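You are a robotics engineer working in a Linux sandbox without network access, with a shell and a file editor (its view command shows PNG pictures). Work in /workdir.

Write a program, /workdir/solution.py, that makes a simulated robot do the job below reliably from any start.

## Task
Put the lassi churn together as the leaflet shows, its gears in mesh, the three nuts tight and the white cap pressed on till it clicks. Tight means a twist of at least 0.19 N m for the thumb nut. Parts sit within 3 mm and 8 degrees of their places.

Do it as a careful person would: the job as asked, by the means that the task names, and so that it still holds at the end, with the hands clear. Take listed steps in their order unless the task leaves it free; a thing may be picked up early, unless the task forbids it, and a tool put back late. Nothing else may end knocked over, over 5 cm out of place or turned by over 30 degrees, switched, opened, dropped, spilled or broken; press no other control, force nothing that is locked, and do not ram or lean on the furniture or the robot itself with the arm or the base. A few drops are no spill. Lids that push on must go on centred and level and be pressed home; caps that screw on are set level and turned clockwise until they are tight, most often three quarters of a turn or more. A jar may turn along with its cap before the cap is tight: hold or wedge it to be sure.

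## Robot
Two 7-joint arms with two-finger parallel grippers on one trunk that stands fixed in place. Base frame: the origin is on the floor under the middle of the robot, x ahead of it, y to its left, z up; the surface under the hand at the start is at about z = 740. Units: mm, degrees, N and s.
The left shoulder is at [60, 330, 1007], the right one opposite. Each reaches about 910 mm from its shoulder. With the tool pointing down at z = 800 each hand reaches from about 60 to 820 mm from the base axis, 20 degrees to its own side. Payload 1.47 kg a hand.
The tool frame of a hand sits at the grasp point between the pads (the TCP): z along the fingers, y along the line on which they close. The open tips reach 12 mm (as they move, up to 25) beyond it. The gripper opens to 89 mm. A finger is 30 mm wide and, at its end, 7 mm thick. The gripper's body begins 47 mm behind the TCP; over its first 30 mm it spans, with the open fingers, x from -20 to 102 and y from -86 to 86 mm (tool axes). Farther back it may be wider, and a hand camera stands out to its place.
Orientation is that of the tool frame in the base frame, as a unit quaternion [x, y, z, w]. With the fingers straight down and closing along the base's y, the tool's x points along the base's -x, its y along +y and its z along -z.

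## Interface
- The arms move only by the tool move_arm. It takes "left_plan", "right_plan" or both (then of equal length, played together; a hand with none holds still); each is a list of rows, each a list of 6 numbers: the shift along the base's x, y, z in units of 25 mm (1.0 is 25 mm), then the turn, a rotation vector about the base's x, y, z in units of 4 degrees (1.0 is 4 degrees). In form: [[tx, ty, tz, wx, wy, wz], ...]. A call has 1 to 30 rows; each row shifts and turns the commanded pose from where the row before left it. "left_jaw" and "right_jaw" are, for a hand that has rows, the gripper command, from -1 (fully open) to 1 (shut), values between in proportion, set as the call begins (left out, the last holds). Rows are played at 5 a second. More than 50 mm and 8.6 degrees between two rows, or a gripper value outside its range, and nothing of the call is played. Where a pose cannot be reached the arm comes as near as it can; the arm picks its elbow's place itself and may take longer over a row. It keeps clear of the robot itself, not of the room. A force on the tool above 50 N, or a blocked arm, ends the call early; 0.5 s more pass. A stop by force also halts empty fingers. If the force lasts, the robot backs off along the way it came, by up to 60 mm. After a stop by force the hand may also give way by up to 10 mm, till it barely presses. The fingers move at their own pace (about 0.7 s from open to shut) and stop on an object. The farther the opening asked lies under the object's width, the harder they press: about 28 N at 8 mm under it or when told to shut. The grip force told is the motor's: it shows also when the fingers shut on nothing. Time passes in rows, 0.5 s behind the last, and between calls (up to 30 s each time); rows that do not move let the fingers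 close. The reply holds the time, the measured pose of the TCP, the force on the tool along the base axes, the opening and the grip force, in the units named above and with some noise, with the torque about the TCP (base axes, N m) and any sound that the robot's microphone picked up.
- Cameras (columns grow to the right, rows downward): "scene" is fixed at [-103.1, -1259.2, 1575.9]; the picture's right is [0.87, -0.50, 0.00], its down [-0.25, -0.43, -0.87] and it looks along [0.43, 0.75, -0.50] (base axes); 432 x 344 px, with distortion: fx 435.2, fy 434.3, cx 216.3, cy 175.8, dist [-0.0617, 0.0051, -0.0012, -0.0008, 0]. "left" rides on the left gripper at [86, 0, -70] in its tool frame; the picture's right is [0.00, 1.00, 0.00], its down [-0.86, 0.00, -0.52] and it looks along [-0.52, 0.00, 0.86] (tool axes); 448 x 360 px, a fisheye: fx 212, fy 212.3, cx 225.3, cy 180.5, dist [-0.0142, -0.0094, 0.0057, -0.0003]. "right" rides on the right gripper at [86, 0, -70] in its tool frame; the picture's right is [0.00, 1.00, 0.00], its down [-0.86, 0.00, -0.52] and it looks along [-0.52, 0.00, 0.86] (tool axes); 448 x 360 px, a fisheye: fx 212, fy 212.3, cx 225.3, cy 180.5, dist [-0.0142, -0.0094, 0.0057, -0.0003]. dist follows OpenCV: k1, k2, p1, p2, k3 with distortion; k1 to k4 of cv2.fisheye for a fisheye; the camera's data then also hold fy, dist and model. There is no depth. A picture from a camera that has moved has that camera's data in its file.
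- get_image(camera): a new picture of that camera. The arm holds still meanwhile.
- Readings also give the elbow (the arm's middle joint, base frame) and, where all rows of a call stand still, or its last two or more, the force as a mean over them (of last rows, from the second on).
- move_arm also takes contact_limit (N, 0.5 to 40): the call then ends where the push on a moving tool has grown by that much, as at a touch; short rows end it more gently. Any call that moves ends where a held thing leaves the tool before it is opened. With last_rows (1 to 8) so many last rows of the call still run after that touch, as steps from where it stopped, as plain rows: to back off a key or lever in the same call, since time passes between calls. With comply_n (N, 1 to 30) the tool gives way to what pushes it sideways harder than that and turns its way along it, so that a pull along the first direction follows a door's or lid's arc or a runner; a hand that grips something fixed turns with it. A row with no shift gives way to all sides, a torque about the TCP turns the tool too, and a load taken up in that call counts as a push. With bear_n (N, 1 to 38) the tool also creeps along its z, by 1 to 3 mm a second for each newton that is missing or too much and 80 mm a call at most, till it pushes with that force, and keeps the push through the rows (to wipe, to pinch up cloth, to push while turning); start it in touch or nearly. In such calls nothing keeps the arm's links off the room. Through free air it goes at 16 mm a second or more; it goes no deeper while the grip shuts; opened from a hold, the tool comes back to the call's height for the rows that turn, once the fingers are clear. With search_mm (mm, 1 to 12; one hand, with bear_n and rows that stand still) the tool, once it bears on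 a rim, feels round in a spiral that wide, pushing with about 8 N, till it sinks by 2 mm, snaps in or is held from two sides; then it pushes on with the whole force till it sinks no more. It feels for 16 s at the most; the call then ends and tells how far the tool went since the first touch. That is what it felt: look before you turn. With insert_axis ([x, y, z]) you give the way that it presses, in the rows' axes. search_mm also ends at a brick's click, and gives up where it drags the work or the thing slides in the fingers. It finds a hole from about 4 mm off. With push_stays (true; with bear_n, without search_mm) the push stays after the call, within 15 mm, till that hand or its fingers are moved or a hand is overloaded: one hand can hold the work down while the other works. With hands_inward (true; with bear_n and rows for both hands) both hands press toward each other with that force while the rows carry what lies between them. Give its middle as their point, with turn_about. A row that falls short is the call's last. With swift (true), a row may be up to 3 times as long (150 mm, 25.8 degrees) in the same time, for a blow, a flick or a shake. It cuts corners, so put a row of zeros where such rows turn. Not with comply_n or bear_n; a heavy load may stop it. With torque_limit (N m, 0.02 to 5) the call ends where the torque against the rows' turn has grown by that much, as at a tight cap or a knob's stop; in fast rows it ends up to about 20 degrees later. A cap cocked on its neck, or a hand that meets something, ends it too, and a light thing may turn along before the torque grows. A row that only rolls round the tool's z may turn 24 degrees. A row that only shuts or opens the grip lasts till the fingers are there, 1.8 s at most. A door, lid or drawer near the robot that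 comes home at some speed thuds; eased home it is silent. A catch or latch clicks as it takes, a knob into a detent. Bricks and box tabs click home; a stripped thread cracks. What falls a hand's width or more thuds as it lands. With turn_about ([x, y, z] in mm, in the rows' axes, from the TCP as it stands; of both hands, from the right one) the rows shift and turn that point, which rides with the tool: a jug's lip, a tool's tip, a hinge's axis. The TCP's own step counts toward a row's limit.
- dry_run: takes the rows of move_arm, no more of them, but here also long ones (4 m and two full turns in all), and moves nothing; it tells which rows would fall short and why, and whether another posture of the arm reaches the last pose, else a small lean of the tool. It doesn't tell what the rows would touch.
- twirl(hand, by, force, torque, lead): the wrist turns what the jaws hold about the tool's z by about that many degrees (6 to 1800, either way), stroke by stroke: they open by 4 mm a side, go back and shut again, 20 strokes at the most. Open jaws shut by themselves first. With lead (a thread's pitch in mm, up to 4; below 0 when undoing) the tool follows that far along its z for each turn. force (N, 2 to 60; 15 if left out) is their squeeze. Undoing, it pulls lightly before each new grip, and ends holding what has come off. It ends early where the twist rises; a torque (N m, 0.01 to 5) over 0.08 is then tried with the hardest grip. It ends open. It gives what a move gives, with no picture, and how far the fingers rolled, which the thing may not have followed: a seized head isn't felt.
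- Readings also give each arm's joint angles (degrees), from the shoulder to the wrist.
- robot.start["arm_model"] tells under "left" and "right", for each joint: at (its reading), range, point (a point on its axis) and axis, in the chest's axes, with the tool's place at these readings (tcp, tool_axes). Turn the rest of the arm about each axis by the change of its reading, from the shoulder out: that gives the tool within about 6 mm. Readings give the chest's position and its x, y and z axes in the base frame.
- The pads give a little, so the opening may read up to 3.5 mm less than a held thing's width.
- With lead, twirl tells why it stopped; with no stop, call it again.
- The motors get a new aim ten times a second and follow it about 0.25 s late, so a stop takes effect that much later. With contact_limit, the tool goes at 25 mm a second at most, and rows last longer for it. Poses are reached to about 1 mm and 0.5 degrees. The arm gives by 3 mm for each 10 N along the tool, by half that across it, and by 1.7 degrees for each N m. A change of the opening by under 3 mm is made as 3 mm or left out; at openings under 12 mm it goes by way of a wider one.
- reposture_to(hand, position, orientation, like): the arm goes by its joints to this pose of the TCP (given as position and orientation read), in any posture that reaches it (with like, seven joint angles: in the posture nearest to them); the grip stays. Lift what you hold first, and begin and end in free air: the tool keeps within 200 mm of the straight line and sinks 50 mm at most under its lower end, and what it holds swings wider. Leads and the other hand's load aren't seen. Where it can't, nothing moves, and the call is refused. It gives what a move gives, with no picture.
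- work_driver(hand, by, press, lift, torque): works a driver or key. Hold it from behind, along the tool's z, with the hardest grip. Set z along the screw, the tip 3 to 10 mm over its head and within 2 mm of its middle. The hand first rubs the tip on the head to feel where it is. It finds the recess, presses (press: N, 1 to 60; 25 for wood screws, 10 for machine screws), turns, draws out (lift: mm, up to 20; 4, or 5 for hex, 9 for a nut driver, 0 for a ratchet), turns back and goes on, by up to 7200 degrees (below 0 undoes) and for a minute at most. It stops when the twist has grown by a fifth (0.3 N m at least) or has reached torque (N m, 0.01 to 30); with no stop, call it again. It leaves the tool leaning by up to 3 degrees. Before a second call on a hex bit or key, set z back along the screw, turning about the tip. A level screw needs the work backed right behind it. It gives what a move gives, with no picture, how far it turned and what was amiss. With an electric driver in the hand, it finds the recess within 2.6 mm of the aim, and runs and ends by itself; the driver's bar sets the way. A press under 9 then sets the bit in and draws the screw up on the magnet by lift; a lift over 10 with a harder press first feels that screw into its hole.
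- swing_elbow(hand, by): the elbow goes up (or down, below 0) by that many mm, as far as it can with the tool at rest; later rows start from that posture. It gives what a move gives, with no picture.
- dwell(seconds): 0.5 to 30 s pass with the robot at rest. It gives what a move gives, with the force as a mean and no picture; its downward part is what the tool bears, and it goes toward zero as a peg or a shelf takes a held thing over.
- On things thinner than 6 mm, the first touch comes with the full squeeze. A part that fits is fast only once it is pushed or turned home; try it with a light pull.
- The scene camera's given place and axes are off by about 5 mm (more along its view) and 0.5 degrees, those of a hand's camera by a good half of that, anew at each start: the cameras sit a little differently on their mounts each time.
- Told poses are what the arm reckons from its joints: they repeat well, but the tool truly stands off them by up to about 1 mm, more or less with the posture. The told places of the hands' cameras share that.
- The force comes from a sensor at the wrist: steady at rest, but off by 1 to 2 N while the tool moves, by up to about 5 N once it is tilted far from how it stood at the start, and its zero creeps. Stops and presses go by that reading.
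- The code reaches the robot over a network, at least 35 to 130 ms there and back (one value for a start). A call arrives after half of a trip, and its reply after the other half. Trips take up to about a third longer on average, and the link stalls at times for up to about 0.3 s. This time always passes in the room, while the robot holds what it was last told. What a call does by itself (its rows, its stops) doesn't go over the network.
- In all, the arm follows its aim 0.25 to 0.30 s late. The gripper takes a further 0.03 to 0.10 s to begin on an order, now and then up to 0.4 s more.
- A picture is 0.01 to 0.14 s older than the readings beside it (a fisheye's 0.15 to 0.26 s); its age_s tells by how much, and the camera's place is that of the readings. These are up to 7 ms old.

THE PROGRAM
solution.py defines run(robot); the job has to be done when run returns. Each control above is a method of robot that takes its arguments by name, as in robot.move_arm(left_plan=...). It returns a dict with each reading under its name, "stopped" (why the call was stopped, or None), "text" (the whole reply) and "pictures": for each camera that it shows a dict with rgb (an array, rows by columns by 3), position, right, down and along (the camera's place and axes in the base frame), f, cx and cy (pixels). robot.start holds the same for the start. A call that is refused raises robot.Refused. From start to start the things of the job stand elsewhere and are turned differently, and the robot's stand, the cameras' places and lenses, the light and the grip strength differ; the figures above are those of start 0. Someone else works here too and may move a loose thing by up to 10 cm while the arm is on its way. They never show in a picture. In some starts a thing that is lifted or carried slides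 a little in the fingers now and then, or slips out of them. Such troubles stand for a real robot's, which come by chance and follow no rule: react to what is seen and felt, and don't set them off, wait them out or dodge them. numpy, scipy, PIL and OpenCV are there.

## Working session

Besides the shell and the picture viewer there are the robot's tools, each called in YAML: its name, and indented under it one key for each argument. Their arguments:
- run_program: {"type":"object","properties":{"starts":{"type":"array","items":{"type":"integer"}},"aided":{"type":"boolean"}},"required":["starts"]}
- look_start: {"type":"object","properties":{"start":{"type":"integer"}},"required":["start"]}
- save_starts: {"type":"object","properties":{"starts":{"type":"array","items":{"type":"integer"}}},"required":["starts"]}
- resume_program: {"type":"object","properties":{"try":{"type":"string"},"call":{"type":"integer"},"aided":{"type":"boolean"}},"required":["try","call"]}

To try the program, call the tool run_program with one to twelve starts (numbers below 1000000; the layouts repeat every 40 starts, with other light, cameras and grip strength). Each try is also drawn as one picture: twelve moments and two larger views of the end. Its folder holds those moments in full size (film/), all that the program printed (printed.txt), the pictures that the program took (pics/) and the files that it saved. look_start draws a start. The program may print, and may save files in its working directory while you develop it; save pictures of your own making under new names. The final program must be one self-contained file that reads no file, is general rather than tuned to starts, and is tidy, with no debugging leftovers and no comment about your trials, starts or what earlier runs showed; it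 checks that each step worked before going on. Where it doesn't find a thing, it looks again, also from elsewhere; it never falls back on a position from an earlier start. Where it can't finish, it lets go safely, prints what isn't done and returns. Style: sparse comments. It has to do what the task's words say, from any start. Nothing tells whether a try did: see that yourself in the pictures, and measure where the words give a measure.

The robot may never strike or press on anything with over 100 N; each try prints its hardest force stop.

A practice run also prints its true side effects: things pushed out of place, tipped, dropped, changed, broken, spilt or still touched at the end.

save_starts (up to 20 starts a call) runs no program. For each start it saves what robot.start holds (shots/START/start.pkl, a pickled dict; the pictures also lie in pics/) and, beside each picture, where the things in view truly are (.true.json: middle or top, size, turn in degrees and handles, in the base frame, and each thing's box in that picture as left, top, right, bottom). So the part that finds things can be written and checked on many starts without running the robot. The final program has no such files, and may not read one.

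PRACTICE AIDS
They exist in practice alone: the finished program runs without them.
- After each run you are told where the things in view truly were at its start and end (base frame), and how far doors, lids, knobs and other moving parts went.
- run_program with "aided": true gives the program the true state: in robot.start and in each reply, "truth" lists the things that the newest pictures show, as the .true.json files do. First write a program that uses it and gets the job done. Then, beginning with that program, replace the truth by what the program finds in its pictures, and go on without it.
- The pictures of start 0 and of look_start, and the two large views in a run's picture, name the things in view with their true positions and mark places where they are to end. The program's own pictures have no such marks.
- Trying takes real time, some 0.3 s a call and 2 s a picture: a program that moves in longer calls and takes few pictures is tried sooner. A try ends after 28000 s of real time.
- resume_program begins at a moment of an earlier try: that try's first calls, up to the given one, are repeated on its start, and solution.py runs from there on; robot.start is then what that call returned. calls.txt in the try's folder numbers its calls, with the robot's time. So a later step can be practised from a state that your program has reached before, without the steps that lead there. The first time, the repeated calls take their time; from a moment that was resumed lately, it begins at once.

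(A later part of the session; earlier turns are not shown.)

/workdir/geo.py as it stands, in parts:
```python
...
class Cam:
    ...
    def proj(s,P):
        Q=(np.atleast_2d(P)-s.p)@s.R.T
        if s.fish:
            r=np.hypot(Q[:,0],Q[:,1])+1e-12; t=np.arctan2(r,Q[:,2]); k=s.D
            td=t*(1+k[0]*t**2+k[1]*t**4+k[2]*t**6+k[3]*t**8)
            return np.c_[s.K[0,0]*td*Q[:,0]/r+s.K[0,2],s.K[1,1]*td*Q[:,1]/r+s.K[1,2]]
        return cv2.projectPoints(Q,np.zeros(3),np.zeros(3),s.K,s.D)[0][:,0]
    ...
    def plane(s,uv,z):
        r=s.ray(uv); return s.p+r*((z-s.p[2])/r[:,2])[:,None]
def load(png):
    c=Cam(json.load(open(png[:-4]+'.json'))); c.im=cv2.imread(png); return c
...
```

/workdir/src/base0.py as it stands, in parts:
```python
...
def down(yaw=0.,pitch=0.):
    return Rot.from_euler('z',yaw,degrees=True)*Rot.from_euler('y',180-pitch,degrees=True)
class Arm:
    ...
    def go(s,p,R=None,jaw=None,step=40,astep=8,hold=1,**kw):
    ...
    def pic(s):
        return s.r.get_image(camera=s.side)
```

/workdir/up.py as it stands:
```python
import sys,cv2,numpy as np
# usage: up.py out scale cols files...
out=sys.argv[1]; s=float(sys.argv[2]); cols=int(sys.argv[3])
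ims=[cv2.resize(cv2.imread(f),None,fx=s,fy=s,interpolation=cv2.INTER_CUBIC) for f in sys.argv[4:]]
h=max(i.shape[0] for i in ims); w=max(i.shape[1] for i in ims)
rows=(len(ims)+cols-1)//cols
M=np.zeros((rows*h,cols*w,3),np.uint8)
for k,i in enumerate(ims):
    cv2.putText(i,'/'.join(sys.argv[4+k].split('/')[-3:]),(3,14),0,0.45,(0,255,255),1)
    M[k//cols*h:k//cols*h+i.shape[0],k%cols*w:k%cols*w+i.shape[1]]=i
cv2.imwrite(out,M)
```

run_program:
  starts: [0]
  aided: true

```text
start 0: the program ran to its end; ended at 24 s after 26 calls; force stops 0; side effects: none; picture: runs/004_start0/film.png
truly, at the start (base frame, mm): churn pot middle [531.0, -44.0, 788.0], turned -93.0 degrees; whisk shaft middle [610.0, -220.0, 801.0], turned -90.0 degrees; whisk star middle [691.0, -302.0, 747.0], turned 156.0 degrees; whisk star middle [680.0, -392.0, 752.0], turned -10.0 degrees; whisk sleeve middle [478.0, -254.0, 758.0], turned 85.0 degrees; gear deck middle [557.0, 233.0, 772.0], turned -90.0 degrees; small gear middle [449.0, -430.0, 757.0], turned 134.0 degrees; middle gear middle [555.0, -313.0, 757.0], turned 177.0 degrees; large gear middle [552.0, -449.0, 776.0], turned -83.0 degrees; cover spacer middle [360.0, -167.0, 748.0], turned 21.0 degrees; cover spacer middle [323.0, -320.0, 747.0], turned 90.0 degrees; cover spacer middle [337.0, -367.0, 758.0], turned -113.0 degrees; gear cover middle [362.0, 179.0, 762.0], turned -36.0 degrees; churn crank middle [365.0, 22.0, 756.0], turned 123.0 degrees; thumb nut middle [429.0, -251.0, 757.0], turned -97.0 degrees; thumb nut middle [421.0, -316.0, 757.0], turned -26.0 degrees
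truly, at the end (base frame, mm): churn pot middle [531.0, -44.0, 788.0], turned -93.0 degrees; whisk shaft middle [610.0, -220.0, 801.0], turned -90.0 degrees; whisk star middle [691.0, -302.0, 747.0], turned 156.0 degrees; whisk star middle [680.0, -392.0, 752.0], turned -10.0 degrees; whisk sleeve middle [478.0, -254.0, 758.0], turned 85.0 degrees; gear deck middle [557.0, 233.0, 772.0], turned -90.0 degrees; small gear middle [449.0, -430.0, 757.0], turned 134.0 degrees; middle gear middle [555.0, -313.0, 757.0], turned 177.0 degrees; large gear middle [552.0, -449.0, 776.0], turned -83.0 degrees; cover spacer middle [360.0, -167.0, 748.0], turned 21.0 degrees; cover spacer middle [323.0, -320.0, 747.0], turned 90.0 degrees; cover spacer middle [337.0, -367.0, 758.0], turned -113.0 degrees; gear cover middle [362.0, 179.0, 762.0], turned -36.0 degrees; churn crank middle [365.0, 22.0, 756.0], turned 123.0 degrees; thumb nut middle [429.0, -251.0, 757.0], turned -97.0 degrees; thumb nut middle [421.0, -316.0, 757.0], turned -26.0 degrees
s; no clear posture reaches the last pose from here)', 'left hand would fall short': 'row 1 (row 1: the arm is stretched; short by 500.0 mm and 0.0 degrees; no clear posture reaches the last pose from here)', 'truth': [{'name': 'churn pot', 'centre': [531.0, -44.0, 788.0], 'size': [210.0, 164.0, 97.0], 'yaw': -93.0, 'tilt': 0, 'foot_top_z': [740.0, 837.0]}, {'name': 'whisk shaft', 'centre': [610.0, -220.0, 801.0], 'size': [18.0, 18.0, 98.0], 'yaw': -90.0, 'tilt': 0, 'foot_top_z': [751.0, 850.0]}, {'name': 'whisk star', 'centre': [691.0, -302.0, 747.0], 'size': [58.0, 58.0, 14.0], 'yaw': 156.0, 'tilt': 0, 'foot_top_z': [740.0, 754.0]}, {'name': 'whisk star', 'centre': [680.0, -392.0, 752.0], 'size': [58.0, 58.0, 14.0], 'yaw': -10.0,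 'tilt': 11, 'foot_top_z': [739.0, 766.0]}, {'name': 'whisk sleeve', 'centre': [478.0, -254.0, 758.0], 'size': [22.0, 22.0, 16.0], 'yaw': 85.0, 'tilt': 0, 'foot_top_z': [750.0, 766.0]}, {'name': 'gear deck', 'centre': [557.0, 233.0, 772.0], 'size': [212.0, 170.0, 44.0], 'yaw': -90.0, 'tilt': 0, 'foot_top_z': [750.0, 794.0]}, {'name': 'small gear', 'centre': [449.0, -430.0, 757.0], 'size': [35.0, 34.0, 14.0], 'yaw': 134.0, 'tilt': 0, 'foot_top_z': [750.0, 764.0]}, {'name': 'middle gear', 'centre': [555.0, -313.0, 757.0], 'size': [41.0, 41.0, 14.0], 'yaw': 177.0, 'tilt': 0, 'foot_top_z': [750.0, 764.0]}, {'name': 'large gear', 'centre': [552.0, -449.0, 776.0], 'size': [59.0, 58.0, 51.0], 'yaw': -83.0, 'tilt': 0, 'foot_top_z': [750.0, 801.0]}, {'name': 'cover spacer', 'centre': [360.0, -167.0, 748.0], 'size': [16.0, 16.0, 16.0], 'yaw': 21.0, 'tilt': 0, 'foot_top_z': [740.0, 756.0]}, {'name': 'cover spacer', 'centre': [323.0, -320.0, 747.0], 'size': [16.0, 16.0, 16.0], 'yaw': 90.0, 'tilt': 90, 'foot_top_z': [737.0, 758.0]}, {'name': 'cover spacer', 'centre': [337.0, -367.0, 758.0], 'size': [16.0, 16.0, 16.0], 'yaw': -113.0, 'tilt': 0, 'foot_top_z': [750.0, 766.0]}, {'name': 'gear cover', 'centre': [362.0, 179.0, 762.0], 'size': [123.0, 128.0, 16.0], 'yaw': -36.0, 'tilt': 4, 'foot_top_z': [749.0, 776.0]}, {'name': 'churn crank', 'centre': [365.0, 22.0, 756.0], 'size': [89.0, 21.0, 38.0], 'yaw': 123.0, 'tilt': 6, 'foot_top_z': [733.0, 780.0]}, {'name': 'thumb nut', 'centre': [429.0, -251.0, 757.0], 'size': [25.0, 25.0, 14.0], 'yaw': -97.0, 'tilt': 0, 'foot_top_z': [750.0, 764.0]}, {'name': 'thumb nut', 'centre': [421.0, -316.0, 757.0], 'size': [25.0, 25.0, 14.0], 'yaw': -26.0, 'tilt': 0, 'foot_top_z': [750.0, 764.0]}], 'pictures': {}}
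```

```bash
cd /workdir; ls runs/004_start0 runs/004_start0/pics; cut -c1-300 runs/004_start0/printed.txt; head -5 runs/004_start0/calls.txt | cut -c1-300; cat > leaf.py <<'E'
from geo import *
import glob,sys
fs=sorted(glob.glob('runs/004_start0/pics/*_left.png'))[-12:]
up=np.array([np.sin(.44),0,np.cos(.44)])
ims=[]
for f in fs:
    c=load(f); im=c.im[20:240,70:380][::-1,::-1]; ims.append(cv2.resize(im,None,fx=2.2,fy=2.2,interpolation=cv2.INTER_CUBIC))
for r in range(3):
    cv2.imwrite(f'v/leaf{r}.jpg',np.vstack([np.hstack(ims[r*4:r*4+2]),np.hstack(ims[r*4+2:r*4+4])]))
E
python3 leaf.py
```

```text
runs/004_start0:
calls.txt
film
film.png
pics
printed.txt
solution.py

runs/004_start0/pics:
000_left.json
000_left.png
000_right.json
000_right.png
000_scene.json
000_scene.png
002_left.json
002_left.png
004_left.json
004_left.png
007_left.json
007_left.png
009_left.json
009_left.png
011_left.json
011_left.png
014_left.json
014_left.png
016_left.json
016_left.png
018_left.json
018_left.png
021_left.json
021_left.png
023_left.json
023_left.png
025_left.json
025_left.png
027_left.json
027_left.png
[{'name': 'churn pot', 'centre': [531.0, -44.0, 788.0], 'size': [210.0, 164.0, 97.0], 'yaw': -93.0, 'tilt': 0, 'foot_top_z': [740.0, 837.0]}, {'name': 'whisk shaft', 'centre': [610.0, -220.0, 801.0], 'size': [18.0, 18.0, 98.0], 'yaw': -90.0, 'tilt': 0, 'foot_top_z': [751.0, 850.0]}, {'name': 'whisk 
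['Refused', 'start']
[ 754.8  131.  1031.2] [18.6, 22.7, -2.5, 96.0, -38.4, 18.7, -131.2]
[ 755.3   29.  1031.1] [28.1, 30.6, -2.7, 83.3, -42.3, 27.6, -122.5]
[ 754.6  -70.3 1030.9] [36.4, 43.0, -3.3, 63.1, -38.0, 38.3, -122.6]
[ 754.1 -139.2 1030.5] [41.0, 67.1, -2.3, 21.3, -32.5, 56.8, -129.8]
[725.6 129.5 955.2] [21.0, 23.9, -5.6, 104.2, -45.6, 12.9, -122.0]
[724.8  29.6 955.6] [29.5, 30.8, -4.0, 92.2, -46.0, 23.6, -115.8]
[725.2 -69.9 955.9] [37.5, 41.4, -3.8, 74.8, -41.7, 32.8, -115.1]
[ 724.6 -159.9  955.8] [42.7, 59.0, -1.3, 44.7, -37.7, 47.3, -118.8]
[698.1 129.8 879.8] [20.4, 27.6, -4.8, 108.3, -47.2, 11.0, -119.4]
[698.1  29.2 879.7] [30.2, 33.9, -4.6, 97.1, -44.2, 19.8, -114.8]
[697.6 -70.  879.6] [36.5, 43.8, -1.5, 79.9, -41.4, 31.0, -113.0]
[ 698.6 -159.1  880.3] [41.9, 58.7, 0.9, 54.0, -37.8, 43.7, -115.4]
time_s: 21.5
left_position: [698.6, -159.1, 880.3]
left_orientation: [-0.001, 0.946, -0.002, 0.326]
left_contact_force: [-0.2, -0.4, 0.4]
left_moment: [0.06, 0.01, 0.05]
left_gripper_width: 88.7
left_grip_force: 0.0
left_joint angles: [41.9, 58.7, 0.9, 54.0, -37.8, 43.7, -115.4]
left_elbow: [266.0, 144.0, 1115.0]
right_position: [428.1, -483.4, 1095.8]
right_orientation: [-0.001, 1.0, 0.001, 0.0]
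right_contact_force: [0.0, -0.1, 0.1]
right_moment: [0.01, 0.0, -0.01]
right_gripper_width: 88.7
right_grip_force: 0.0
right_joint angles: [-72.4, -21.1, 40.3, 111.1, 13.6, 85.5, 144.8]
right_elbow: [72.0, -255.0, 1295.0]
left joints allow a turn about the tool's z of: [60.0, -320.0]
chest position: [-0.0, 0.0, 1007.0]
chest axes: [[1.0, -0.0001, 0.0], [0.0001, 1.0, 0.0], [0.0, 0.0, 1.0]]
dict_keys(['stopped', 'text', 'time_s', 'left_position', 'left_orientation', 'left_contact_force', 'left_moment', 'left_gripper_width', 'left_grip_force', 'left_joint angles', 'left_elbow', 'right_position', 'right_orientation', 'right_contact_force', 'right_moment', 'right_gripper_width', 'right_gr
{'stopped': None, 'text': 'left hand would fall short: row 1 (row 1: the arm is stretched; short by 500.0 mm and 0.0 degrees; no clear posture reaches the last pose from here)', 'left hand would fall short': 'row 1 (row 1: the arm is stretched; short by 500.0 mm and 0.0 degrees; no clear posture rea
1 2.4 s move_arm
2 2.4 s get_image
3 4.0 s move_arm
4 4.0 s get_image
5 5.5 s move_arm
```

View /workdir/v/leaf0.jpg

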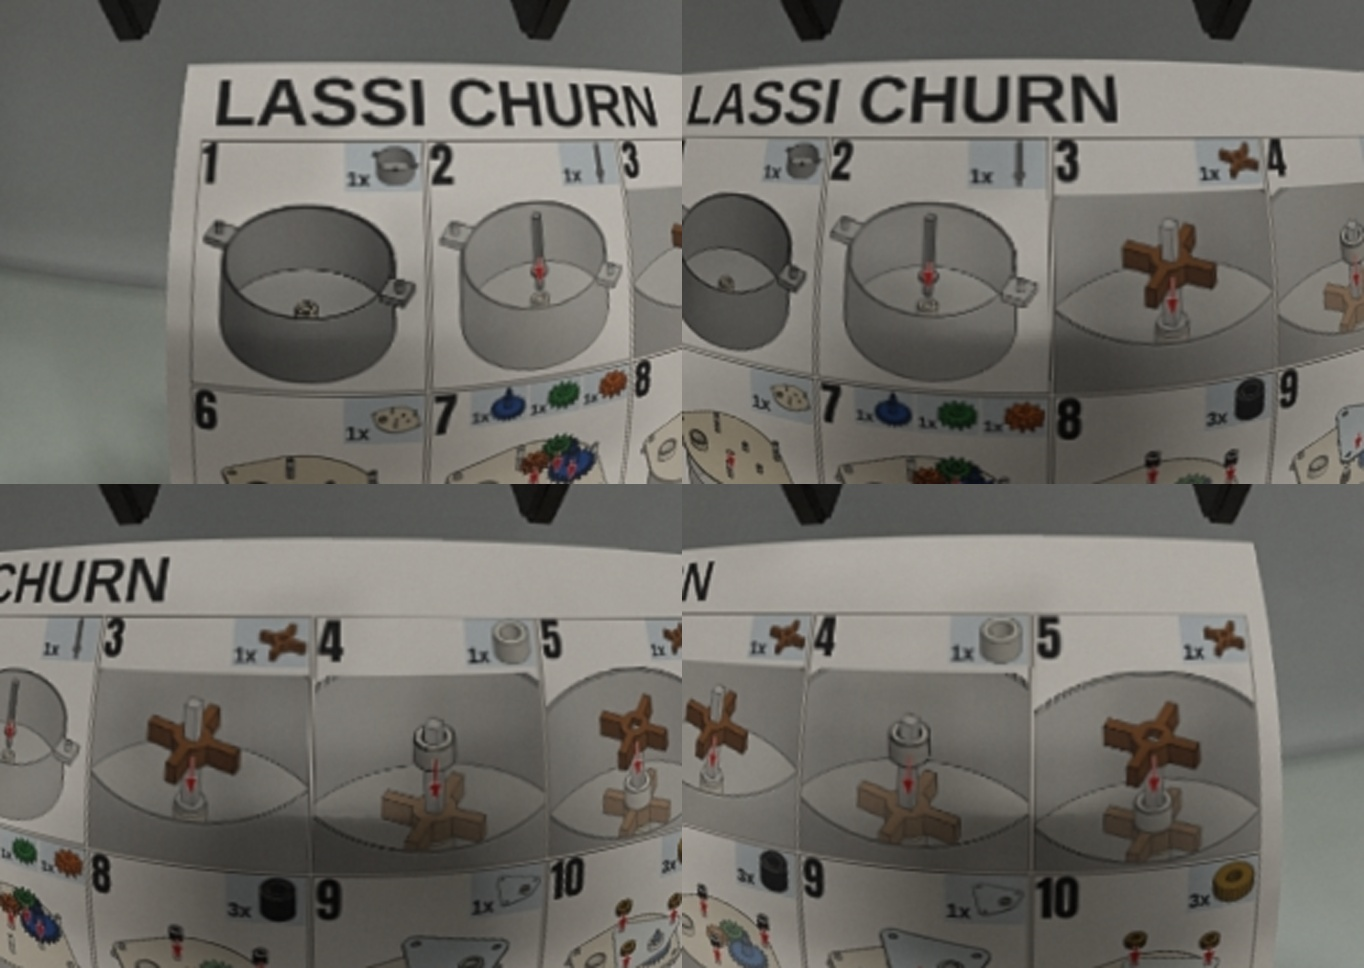

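View /workdir/v/leaf1.jpg

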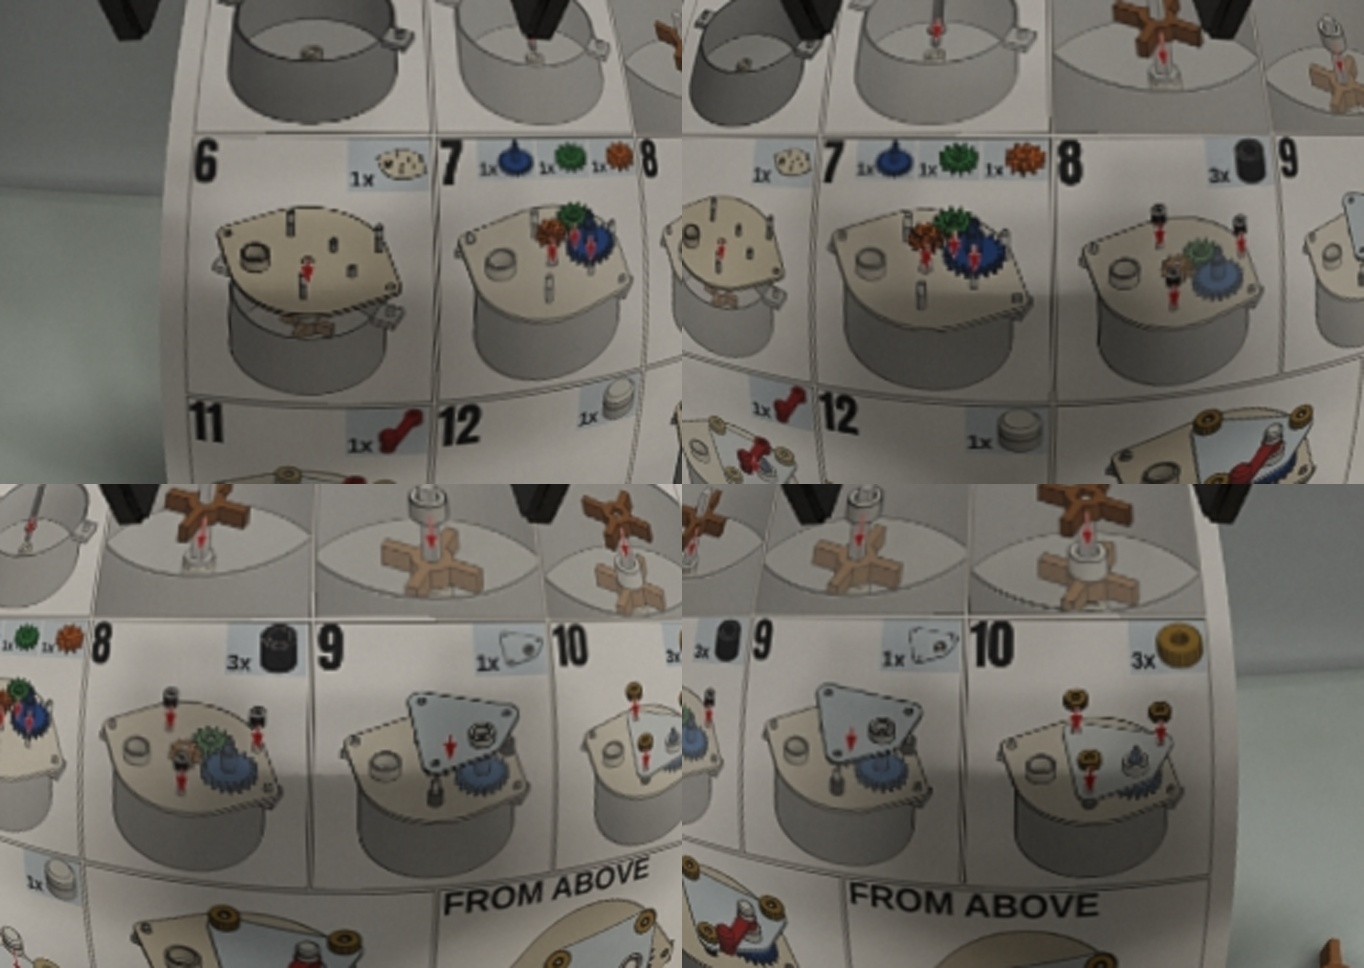

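View /workdir/v/leaf2.jpg

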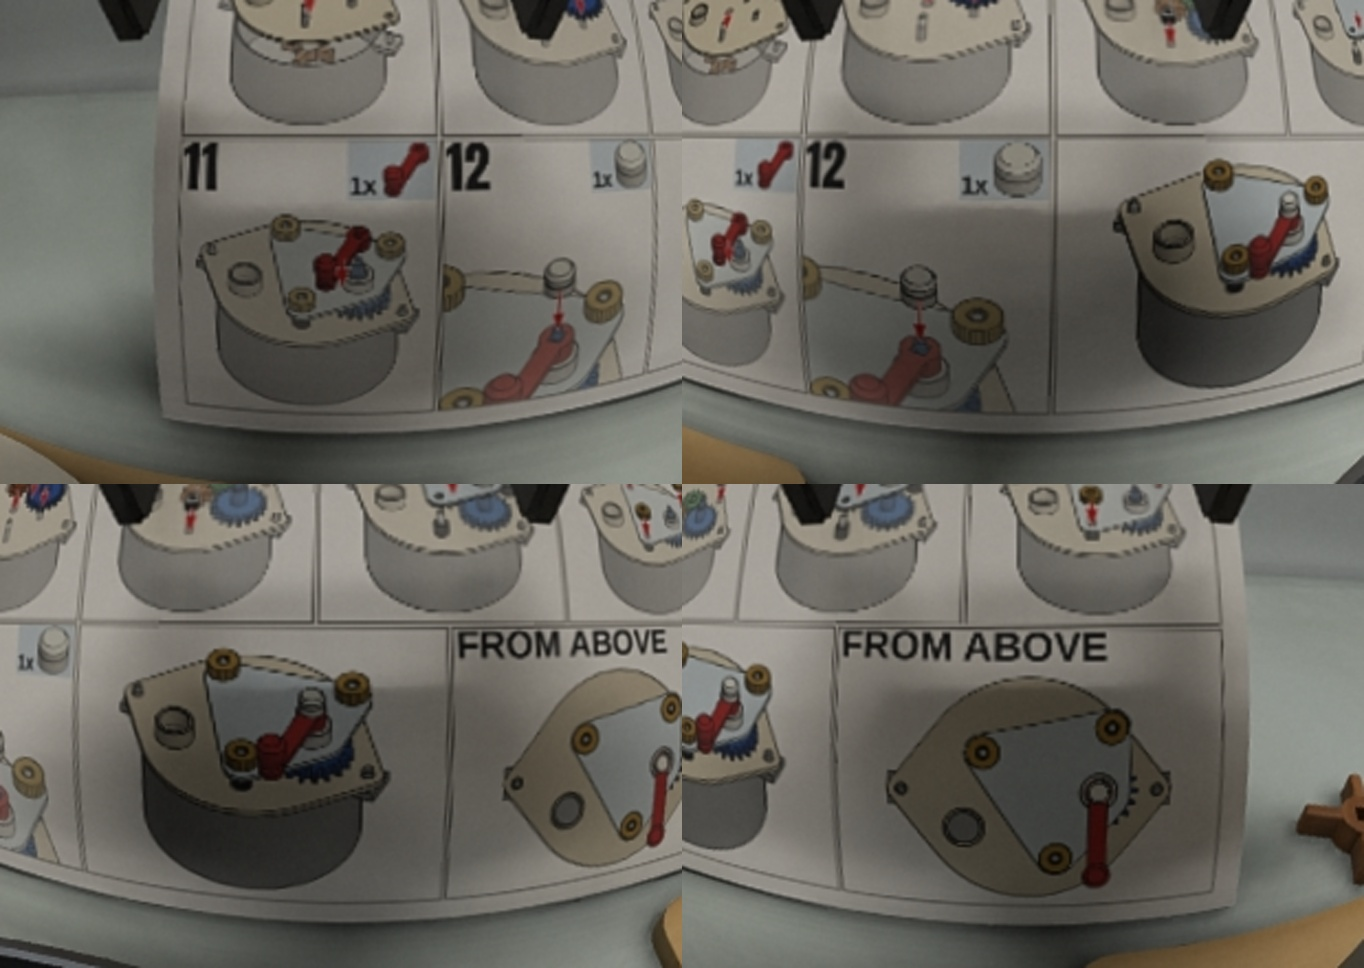

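```bash
cd /workdir
cat > reach.py <<'E'
import json,cv2,numpy as np
for s in range(40):
    T=json.load(open(f'shots/{s}/pics/000_left.true.json'))['things']
    def d(t,y): return int(np.hypot(t['centre'][0]-60,t['centre'][1]-y))
    g=lambda n:[t for t in T if t['name']==n]
    sh=[cv2.Laplacian(cv2.GaussianBlur(cv2.imread(f'shots/{s}/pics/000_{c}.png',0),(0,0),.7),cv2.CV_32F)[60:220,100:350].std() for c in('left','right')]
    p=g('churn pot')[0]
    oth=[t for t in T if t['name'] in('whisk sleeve','small gear','middle gear','large gear','cover spacer','thumb nut')]
    j=json.load(open(f'shots/{s}/pics/000_left.json'))
    print(s,'pot',p['centre'][:2],'R',d(p,-330),'L',d(p,330),'shaft',g('whisk shaft')[0]['centre'][:2],d(g('whisk shaft')[0],-330),'stars',[d(t,-330) for t in g('whisk star')],'oth',max(d(t,-330) for t in oth),'deck',d(g('gear deck')[0],330),'sharp %.1f %.1f'%tuple(sh),j['f'])
E
python3 reach.py
```

```text
0 pot [531.0, -44.0] R 551 L 601 shaft [610.0, -220.0] 560 stars [631, 623] oth 506 deck 506 sharp 6.3 5.2 212.0
1 pot [613.0, -33.0] R 627 L 661 shaft [710.0, -220.0] 659 stars [710, 703] oth 595 deck 601 sharp 4.4 4.2 212.0
2 pot [557.0, 55.0] R 628 L 568 shaft [610.0, -120.0] 588 stars [643, 625] oth 596 deck 503 sharp 7.8 6.0 212.0
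3 pot [613.0, 116.0] R 710 L 592 shaft [660.0, -70.0] 653 stars [625, 649] oth 540 deck 547 sharp 6.2 4.6 212.0
4 pot [684.0, 72.0] R 742 L 675 shaft [760.0, -120.0] 730 stars [779, 699] oth 667 deck 669 sharp 5.1 6.1 212.0
5 pot [633.0, 18.0] R 670 L 652 shaft [710.0, -170.0] 669 stars [722, 726] oth 645 deck 613 sharp 8.2 3.9 212.0
6 pot [567.0, 166.0] R 709 L 532 shaft [610.0, -20.0] 631 stars [670, 580] oth 570 deck 517 sharp 6.2 6.2 212.0
7 pot [611.0, 63.0] R 676 L 612 shaft [660.0, -120.0] 635 stars [638, 681] oth 547 deck 622 sharp 5.1 3.9 212.0
8 pot [550.0, -42.0] R 568 L 615 shaft [610.0, -220.0] 560 stars [640, 555] oth 520 deck 499 sharp 6.7 5.2 212.0
9 pot [618.0, -30.0] R 633 L 664 shaft [760.0, -220.0] 708 stars [735, 696] oth 643 deck 647 sharp 7.6 6.2 212.0
10 pot [595.0, 110.0] R 692 L 578 shaft [660.0, -70.0] 653 stars [625, 642] oth 549 deck 623 sharp 3.8 6.4 212.0
11 pot [588.0, 115.0] R 690 L 570 shaft [660.0, -70.0] 653 stars [703, 604] oth 604 deck 563 sharp 6.4 5.4 212.0
12 pot [496.0, -1.0] R 546 L 547 shaft [610.0, -170.0] 572 stars [555, 635] oth 465 deck 504 sharp 5.2 3.8 212.0
13 pot [543.0, 60.0] R 620 L 553 shaft [610.0, -120.0] 588 stars [624, 549] oth 505 deck 494 sharp 5.1 4.3 212.0
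14 pot [540.0, 14.0] R 590 L 574 shaft [610.0, -170.0] 572 stars [618, 613] oth 485 deck 513 sharp 6.1 5.0 212.0
15 pot [633.0, 20.0] R 671 L 651 shaft [710.0, -170.0] 669 stars [735, 740] oth 623 deck 613 sharp 6.6 4.1 212.0
16 pot [576.0, 15.0] R 620 L 604 shaft [660.0, -170.0] 620 stars [697, 688] oth 531 deck 548 sharp 5.1 4.0 212.0
17 pot [617.0, 67.0] R 684 L 615 shaft [710.0, -120.0] 683 stars [669, 690] oth 596 deck 630 sharp 5.6 8.3 212.0
18 pot [669.0, 162.0] R 782 L 631 shaft [760.0, -20.0] 765 stars [789, 772] oth 677 deck 693 sharp 5.9 6.8 212.0
19 pot [508.0, 109.0] R 627 L 499 shaft [660.0, -70.0] 653 stars [713, 591] oth 603 deck 560 sharp 6.5 6.2 212.0
20 pot [675.0, 67.0] R 732 L 668 shaft [754.0, -107.0] 728 stars [805, 770] oth 630 deck 649 sharp 3.5 6.0 212.0
21 pot [730.0, 114.0] R 803 L 703 shaft [810.0, -70.0] 793 stars [851, 745] oth 750 deck 700 sharp 6.5 3.9 212.0
22 pot [636.0, 105.0] R 721 L 618 shaft [710.0, -70.0] 700 stars [679, 723] oth 626 deck 604 sharp 6.5 6.8 212.0
23 pot [564.0, 47.0] R 629 L 578 shaft [660.0, -120.0] 635 stars [613, 614] oth 549 deck 562 sharp 9.8 4.3 212.0
24 pot [617.0, -54.0] R 621 L 676 shaft [660.0, -220.0] 610 stars [680, 670] oth 558 deck 550 sharp 4.9 7.4 212.0
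25 pot [709.0, 19.0] R 736 L 719 shaft [760.0, -170.0] 718 stars [704, 713] oth 640 deck 642 sharp 6.0 6.5 212.0
26 pot [693.0, 66.0] R 746 L 685 shaft [760.0, -120.0] 730 stars [744, 776] oth 670 deck 662 sharp 5.7 4.6 212.0
27 pot [588.0, 158.0] R 718 L 555 shaft [660.0, -20.0] 675 stars [640, 698] oth 622 deck 558 sharp 7.0 4.9 212.0
28 pot [615.0, -39.0] R 626 L 666 shaft [660.0, -220.0] 610 stars [683, 623] oth 556 deck 549 sharp 5.3 4.9 212.0
29 pot [710.0, 162.0] R 815 L 671 shaft [753.0, -26.0] 756 stars [796, 780] oth 636 deck 668 sharp 5.9 7.6 212.0
30 pot [554.0, 11.0] R 600 L 588 shaft [610.0, -170.0] 572 stars [624, 578] oth 473 deck 503 sharp 8.6 6.2 212.0
31 pot [559.0, 56.0] R 630 L 569 shaft [610.0, -120.0] 588 stars [564, 574] oth 465 deck 512 sharp 5.7 5.6 212.0
32 pot [597.0, -2.0] R 629 L 631 shaft [660.0, -170.0] 620 stars [673, 677] oth 526 deck 541 sharp 7.4 7.6 212.0
33 pot [503.0, 64.0] R 592 L 516 shaft [654.0, -133.0] 625 stars [641, 661] oth 569 deck 544 sharp 9.0 6.4 212.0
34 pot [632.0, 8.0] R 664 L 656 shaft [710.0, -170.0] 669 stars [711, 742] oth 627 deck 600 sharp 4.1 4.1 212.0
35 pot [645.0, 10.0] R 676 L 666 shaft [710.0, -170.0] 669 stars [705, 736] oth 591 deck 596 sharp 8.2 7.0 212.0
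36 pot [662.0, 65.0] R 720 L 657 shaft [710.0, -120.0] 683 stars [732, 699] oth 639 deck 603 sharp 5.5 4.5 212.0
37 pot [499.0, 70.0] R 593 L 510 shaft [660.0, -120.0] 635 stars [696, 600] oth 631 deck 548 sharp 7.5 7.1 212.0
38 pot [593.0, -18.0] R 617 L 636 shaft [760.0, -170.0] 718 stars [691, 768] oth 634 deck 723 sharp 5.0 4.2 212.0
39 pot [558.0, 55.0] R 629 L 568 shaft [710.0, -120.0] 683 stars [730, 650] oth 618 deck 593 sharp 5.1 4.6 212.0
```

```bash
cd /workdir; python3 up.py v/a.jpg 1.5 2 shots/32/pics/000_{right,left}.png; python3 -c "
import json,pickle
for t in json.load(open('shots/32/pics/000_left.true.json'))['things']: print(t['name'],t['centre'],t['yaw'],t['tilt'])
s=pickle.load(open('shots/32/start.pkl','rb')); print(s['text'])"
```

```text
churn pot [597.0, -2.0, 788.0] -90.0 0
whisk shaft [660.0, -170.0, 801.0] -90.0 0
whisk star [731.0, -275.0, 747.0] 44.0 0
whisk star [735.0, -386.0, 747.0] 145.0 0
whisk sleeve [394.0, -230.0, 758.0] -9.0 0
gear deck [601.0, 314.0, 772.0] -91.0 0
small gear [500.0, -168.0, 757.0] 83.0 0
middle gear [580.0, -250.0, 757.0] -90.0 0
large gear [573.0, -319.0, 776.0] -86.0 0
cover spacer [481.0, -244.0, 758.0] 23.0 0
cover spacer [510.0, -379.0, 758.0] 82.0 0
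cover spacer [403.0, -380.0, 758.0] 90.0 0
gear cover [398.0, 340.0, 765.0] -120.0 5
churn crank [413.0, 56.0, 756.0] 83.0 6
thumb nut [386.0, -120.0, 749.0] -72.0 24
thumb nut [448.0, -127.0, 757.0] -116.0 0
time_s: 0.0
left_position: [500.9, 83.1, 1061.0]
left_orientation: [-0.003, 1.0, 0.0, 0.001]
left_contact_force: [0.0, 0.0, 0.0]
left_moment: [0.0, 0.0, 0.0]
left_gripper_width: 89.0
left_grip_force: 0.1
left_joint angles: [13.4, 5.3, 16.9, 95.4, -1.6, 79.4, -149.3]
left_elbow: [131.0, 297.0, 1294.1]
right_position: [400.6, -231.9, 1040.0]
right_orientation: [0.0, 1.0, 0.0, 0.0]
right_contact_force: [0.0, 0.0, 0.0]
right_moment: [0.0, 0.0, 0.0]
right_gripper_width: 89.0
right_grip_force: 0.1
right_joint angles: [76.6, -38.5, -45.3, 127.0, -26.5, 83.1, -138.3]
right_elbow: [61.1, -488.0, 1259.0]
chest position: [0.1, -0.1, 1006.9]
chest axes: [[1.0, 0.0004, 0.0], [-0.0004, 1.0, 0.0], [0.0, 0.0, 1.0]]
```

View /workdir/v/a.jpg

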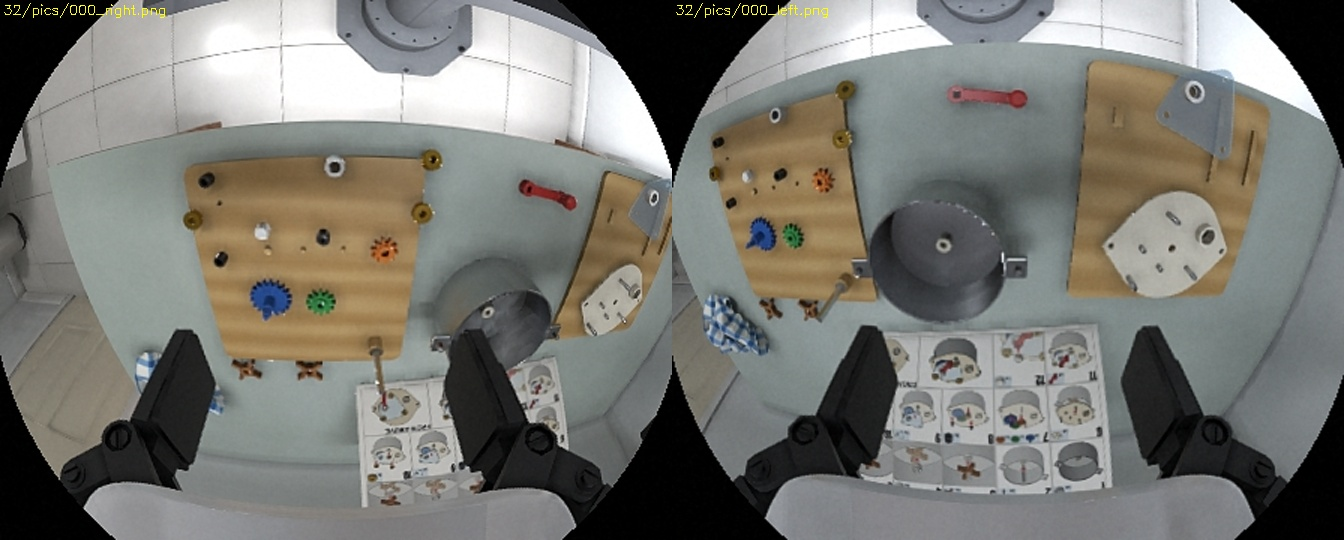

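```bash
cd /workdir; python3 -c "
from geo import *
r=load('shots/32/pics/000_right.png'); print(r.plane(np.array([[262,231],[193,219],[268,250],[305,250],[343,250]])/1.5,757))
l=load('shots/32/pics/000_left.png'); print(l.plane(np.array([[1117-672,117],[1245-672,160],[1213-672,160]])/1.5,752))"
cat src/base0.py - > solution.py <<'E'
import time
def run(robot):
    L=Arm(robot,'left'); R=Arm(robot,'right'); t0=time.time()
    log=[]
    def view(A,name,t,dist,ang,yaw,pitch,safe=None):
        a=np.radians(ang); y=np.radians(yaw)
        c=np.array(t)-dist*np.array([np.sin(a)*np.cos(y),np.sin(a)*np.sin(y),-np.cos(a)])
        Q=down(yaw,pitch); p=c-Q.apply([86,0,-70])
        if safe:
            A.go([*A.p[:2],max(safe,A.p[2])]); A.go([*p[:2],max(safe,p[2])],Q)
        A.go(p,Q,hold=2); o=A.pic(); log.append((name,A.side,o))
        print(len(log)-1,name,np.round(p),A.p,A.q,round(time.time()-t0))
    for yaw in (0,-90,-180,-250): view(R,'board',[520,-270,750],230,12,yaw,0)
    R.go([480,-280,900],down(-120))
    P=dict(sleeve=[394,-230,758],small=[500,-168,757],middle=[580,-250,757],large=[573,-319,770],spacer=[481,-244,758],nut=[448,-127,757],cap=[474,-319,757],star=[731,-275,747])
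    for n,t in P.items(): view(R,n,t,105,8,-100 if n not in('star',) else -30,12,880)
    for n,t in P.items(): view(R,n,t,62 if n not in('large',) else 80,42,-10,40,880)
    view(R,'cap',P['cap'],70,65,0,50,880)
    view(R,'nut',P['nut'],70,65,-10,50,880)
    view(R,'large',[573,-319,780],75,65,-10,50,880)
    view(R,'shaft',[660,-170,800],120,60,-20,50,920)
    view(R,'shaft',[660,-170,830],70,45,-10,40,940)
    R.go([450,-400,1000],down(-10))
    for yaw in (0,90,180,250): view(L,'deck',[601,314,755],170,10,yaw,0)
    L.go([550,300,900],down(120))
    for yaw in (90,0): view(L,'deck',[601,314,765],130,50,yaw,40,880)
    for yaw in (0,90,180): view(L,'cover',[398,340,765],125,10,yaw,8,880)
    for yaw in (90,0): view(L,'cover',[398,340,765],110,60,yaw,50,880)
    view(L,'rails',[470,340,755],120,45,0,40,880)
    view(L,'block',[430,215,755],80,45,0,40,880)
    view(L,'crank',[413,56,756],105,8,10,12,900)
    view(L,'crank',[413,56,756],85,60,0,50,900)
    view(L,'crank',[413,56,756],105,8,100,12,900)
    for yaw in (180,90,0): view(L,'pot',[597,-2,830],140,10,yaw,8,920)
    view(L,'pot',[597,-2,760],110,20,0,20,920)
    view(L,'ear',[597,90,830],70,55,0,45,920)
    L.go([450,100,950],down())
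    for j in (-.5,0,.5,.75,1):
        L.go(L.p,jaw=j,hold=5); o=L.pic(); log.append(('jaw','left',o)); print(j,L.w)
    pickle.dump(log,open('log.pkl','wb'))
E
```

```text
[[ 470.26089672 -325.63912749  757.        ]
 [ 450.14700798 -417.15413907  757.        ]
 [ 496.84981684 -320.73752852  757.        ]
 [ 497.34732227 -273.13389094  757.        ]
 [ 497.55947063 -225.42734221  757.        ]]
[[429.07212352 210.44077187 752.        ]
 [455.44075031 423.60497841 752.        ]
 [465.6652337  361.43922766 752.        ]]
```

run_program:
  starts: [32]

```text
start 32: the program ran to its end; ended at 223 s after 182 calls; force stops 0; side effects: none; picture: runs/005_start32/film.png
truly, at the start (base frame, mm): churn pot middle [597.0, -2.0, 788.0], turned -90.0 degrees; whisk shaft middle [660.0, -170.0, 801.0], turned -90.0 degrees; whisk star middle [731.0, -275.0, 747.0], turned 44.0 degrees; whisk star middle [735.0, -386.0, 747.0], turned 145.0 degrees; whisk sleeve middle [394.0, -230.0, 758.0], turned -9.0 degrees; gear deck middle [601.0, 314.0, 772.0], turned -91.0 degrees; small gear middle [500.0, -168.0, 757.0], turned 83.0 degrees; middle gear middle [580.0, -250.0, 757.0], turned -90.0 degrees; large gear middle [573.0, -319.0, 776.0], turned -86.0 degrees; cover spacer middle [481.0, -244.0, 758.0], turned 23.0 degrees; cover spacer middle [510.0, -379.0, 758.0], turned 82.0 degrees; cover spacer middle [403.0, -380.0, 758.0], turned 90.0 degrees; gear cover middle [398.0, 340.0, 765.0], turned -120.0 degrees; churn crank middle [413.0, 56.0, 756.0], turned 83.0 degrees; thumb nut middle [386.0, -120.0, 749.0], turned -72.0 degrees; thumb nut middle [448.0, -127.0, 757.0], turned -116.0 degrees
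truly, at the end (base frame, mm): churn pot middle [598.0, -2.0, 789.0], turned -90.0 degrees; whisk shaft middle [660.0, -170.0, 801.0], turned -90.0 degrees; whisk star middle [731.0, -275.0, 747.0], turned 44.0 degrees; whisk star middle [735.0, -386.0, 747.0], turned 145.0 degrees; whisk sleeve middle [394.0, -230.0, 758.0], turned -9.0 degrees; gear deck middle [601.0, 314.0, 772.0], turned -91.0 degrees; small gear middle [500.0, -168.0, 757.0], turned 83.0 degrees; middle gear middle [580.0, -250.0, 757.0], turned -90.0 degrees; large gear middle [573.0, -319.0, 776.0], turned -86.0 degrees; cover spacer middle [481.0, -244.0, 758.0], turned 23.0 degrees; cover spacer middle [510.0, -379.0, 758.0], turned 82.0 degrees; cover spacer middle [403.0, -380.0, 758.0], turned 90.0 degrees; gear cover middle [398.0, 340.0, 765.0], turned -120.0 degrees; churn crank middle [413.0, 56.0, 756.0], turned 83.0 degrees; thumb nut middle [386.0, -120.0, 749.0], turned -72.0 degrees; thumb nut middle [448.0, -127.0, 757.0], turned -116.0 degrees
0, -59.7, -133.7] 76
21 nut [ 493. -135.  807.] [ 493.2 -134.9  807.5] [109.6, 51.9, -71.1, 153.2, -6.5, -19.7, -104.2] 80
22 large [ 613. -326.  833.] [ 613.3 -325.4  832.1] [57.8, 42.9, -62.8, 141.6, -24.6, -37.6, -123.5] 83
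23 shaft [ 665. -172.  881.] [ 664.3 -172.7  880.6] [77.7, 42.9, -64.4, 122.9, -18.1, -0.2, -108.6] 87
24 shaft [ 720. -181.  881.] [ 721.1 -179.7  881.5] [45.7, 33.7, -34.9, 109.5, -10.7, 6.5, -138.0] 91
25 deck [657. 314. 852.] [657.3 314.5 852.5] [-3.8, 31.2, 6.4, 93.6, -4.0, 55.5, -176.2] 95
26 deck [601. 370. 852.] [600.9 370.5 852.3] [3.2, 21.4, -8.2, 109.0, 4.0, 49.8, -96.7] 98
27 deck [545. 314. 852.] [544.6 314.8 852.4] [18.8, 12.1, -17.5, 122.7, 5.2, 45.9, -2.0] 100
28 deck [582. 261. 852.] [581.5 260.1 852.3] [28.7, 20.0, -22.8, 112.8, 10.5, 49.2, 69.9] 102
29 deck [601. 325. 850.] [600.7 326.  850.8] [26.9, 29.9, -14.3, 102.7, -36.0, 64.2, -55.4] 108
30 deck [612. 314. 850.] [612.4 314.1 851. ] [-15.6, 18.2, 9.3, 121.0, -123.5, -2.8, -63.5] 112
31 cover [471. 340. 831.] [471.6 340.5 830.3] [45.5, 33.4, -63.8, 117.3, -135.0, -47.2, -43.4] 115
32 cover [398. 413. 831.] [398.7 412.9 831. ] [54.5, 51.4, -87.7, 127.9, -125.0, -58.6, 25.9] 120
33 cover [325. 340. 831.] [324.2 340.3 830.5] [66.3, 60.5, -94.8, 139.9, -121.1, -73.6, 111.5] 125
34 cover [398. 354. 841.] [398.  354.  840.4] [82.5, 74.3, -82.1, 117.8, -151.5, -55.8, 79.1] 129
35 cover [412. 340. 841.] [411.6 340.1 841. ] [70.3, 54.6, -82.1, 176.3, -35.8, -78.1, -126.6] 133
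36 rails [496. 340. 842.] [495.  340.1 841.1] [68.8, 48.6, -89.0, 154.2, -60.9, -55.5, -108.1] 136
37 block [484. 215. 813.] [484.4 215.7 813.7] [93.1, 58.4, -87.5, 153.7, -56.2, -47.0, -85.6] 140
38 crank [496.  71. 809.] [495.5  71.  808.8] [78.2, 70.7, -81.9, 95.3, -108.0, -68.7, -4.4] 144
39 crank [448.  56. 819.] [448.2  56.6 819.3] [122.4, 70.9, -88.7, 143.8, -68.1, -29.5, -42.3] 148
40 crank [398. 139. 809.] [398.  139.5 809.4] [84.2, 64.9, -79.8, 108.5, -124.2, -71.8, 84.9] 153
41 pot [526.  -2. 911.] [487.   42.4 919.1] [44.5, 61.7, -40.1, 39.9, -146.4, -94.9, 175.7] 157
42 pot [597.  69. 911.] [498.8  46.8 917.9] [36.3, 62.9, -14.8, 30.9, -167.8, -94.6, 175.6] 160
43 pot [668.  -2. 911.] [501.1  46.7 918.5] [36.6, 62.4, -14.9, 31.7, -168.5, -93.8, 170.6] 162
44 pot [664.  -2. 827.] [504.3  46.9 916.4] [36.3, 65.2, -15.2, 26.8, -169.0, -95.6, 166.2] 165
45 ear [650.  90. 881.] [507.6  49.3 918.9] [36.8, 65.5, -15.9, 25.8, -170.3, -95.8, 161.1] 167
-0.5 66.9
0 44.2
0.5 22.1
0.75 10.9
1 0.0
```

```bash
cd /workdir; head -21 runs/005_start32/printed.txt | cut -c1-150; cat >> geo.py <<'E'
import pickle
def loadlog(f):
    out=[]
    for n,side,o in pickle.load(open(f,'rb')):
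        d=o['pictures'][side]; c=Cam(d); c.im=np.ascontiguousarray(d['rgb'][...,::-1]); c.name=n; c.o=o; c.side=side; out.append(c)
    return out
def crop(c,t,half,n=440):
    "pinhole view centred on t, world z up"
    a=np.array(t,float)-c.p; d=np.linalg.norm(a); a/=d
    r=-c.R[0]+a*(c.R[0]@a); r/=np.linalg.norm(r); u=np.cross(a,r)
    g=np.linspace(-half,half,n); X,Y=np.meshgrid(g,g)
    uv=c.proj(np.array(t)+X.reshape(-1,1)*r+Y.reshape(-1,1)*u).astype('f').reshape(n,n,2)
    return cv2.remap(c.im,uv,None,cv2.INTER_CUBIC)
def grid(ims,cols):
    ims=list(ims)+[np.zeros_like(ims[0])]*(-len(ims)%cols)
    return np.vstack([np.hstack(ims[i:i+cols]) for i in range(0,len(ims),cols)])
E
python3 -c "
from geo import *
V=loadlog('runs/005_start32/log.pkl')
P=dict(sleeve=[394,-230,758],small=[500,-168,757],middle=[580,-250,757],large=[573,-319,775],spacer=[481,-244,758],nut=[448,-127,757],cap=[470,-325,757],star=[731,-275,747],shaft=[660,-170,800])
H=dict(sleeve=20,small=24,middle=27,large=36,spacer=16,nut=20,cap=17,star=35,shaft=60)
cv2.imwrite('v/a.jpg',grid([crop(c,P[c.name],H[c.name],300) for c in V[4:24]],5))
"
```

```text
0 board [ 558. -270.  905.] [ 558.2 -269.9  904.7] [122.7, -26.2, -108.5, 114.2, -28.9, 60.3, -152.4] 2
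1 board [ 520. -308.  905.] [ 519.9 -308.   905. ] [118.5, -5.9, -114.5, 124.7, -6.9, 53.1, -81.9] 5
2 board [ 482. -270.  905.] [ 482.  -269.8  904.6] [119.7, 9.9, -113.0, 131.9, 11.3, 52.4, -0.7] 8
3 board [ 507. -234.  905.] [ 507.  -233.6  905.1] [93.1, 14.5, -84.1, 125.1, 17.9, 54.6, 68.6] 10
4 sleeve [ 379. -313.  811.] [ 380.3 -312.6  810.9] [127.6, 18.3, -115.3, 155.4, 8.1, 37.3, -76.4] 17
5 small [ 485. -251.  810.] [ 485.3 -250.6  810.5] [133.6, -24.5, -116.5, 128.9, -41.7, 53.8, -34.6] 20
6 middle [ 565. -333.  810.] [ 565.4 -331.6  809.9] [134.4, -35.1, -124.4, 113.7, -48.1, 59.4, -43.8] 24
7 large [ 558. -402.  823.] [ 558.8 -401.3  823.3] [125.1, -31.9, -123.5, 115.5, -46.7, 58.0, -52.2] 27
8 spacer [ 466. -327.  811.] [ 466.6 -326.8  811.4] [74.3, 16.0, -68.6, 138.8, 5.6, 38.9, -78.4] 31
9 nut [ 433. -210.  810.] [ 433.8 -209.8  810.9] [94.8, 18.1, -72.2, 138.3, 10.6, 43.2, -65.7] 35
10 cap [ 459. -402.  810.] [ 458.5 -401.5  809.9] [112.5, -10.3, -118.6, 139.7, -32.6, 40.9, -60.5] 39
11 star [ 804. -317.  800.] [ 803.9 -316.4  799.7] [161.6, -70.8, -130.0, 50.8, -58.4, 67.0, -127.1] 43
12 sleeve [ 462. -242.  806.] [ 462.8 -241.6  805.8] [104.5, -15.3, -92.6, 153.1, -118.6, 29.6, -51.2] 47
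13 small [ 568. -180.  805.] [ 568.6 -180.7  804.2] [80.2, 43.5, -70.5, 134.3, -61.7, -18.6, -75.1] 51
14 middle [ 648. -262.  805.] [ 648.9 -262.3  804.4] [49.4, 38.5, -50.8, 125.5, -47.9, -16.9, -103.5] 55
15 large [ 629. -329.  831.] [ 629.9 -328.7  831. ] [43.4, 30.6, -52.3, 131.7, -48.9, -19.2, -113.4] 58
16 spacer [ 549. -256.  806.] [ 550.  -255.8  805.6] [76.5, 42.8, -73.8, 145.5, -46.5, -28.9, -97.6] 61
17 nut [ 516. -139.  805.] [ 516.  -139.9  804.4] [95.3, 38.7, -73.1, 142.8, -50.0, -11.3, -81.2] 65
18 cap [ 542. -331.  805.] [ 542.3 -331.2  804.6] [64.9, 44.1, -73.9, 148.4, -46.3, -39.0, -107.0] 68
19 star [ 799. -287.  795.] [ 800.1 -287.8  793.8] [8.6, 49.4, -9.7, 89.7, -40.2, 3.3, -125.5] 72
20 cap [ 519. -319.  807.] [ 520.3 -319.1  806.7] [58.0, 45.3, -61.6, 157.7, -23.0, -59.7, -133.7] 76
```

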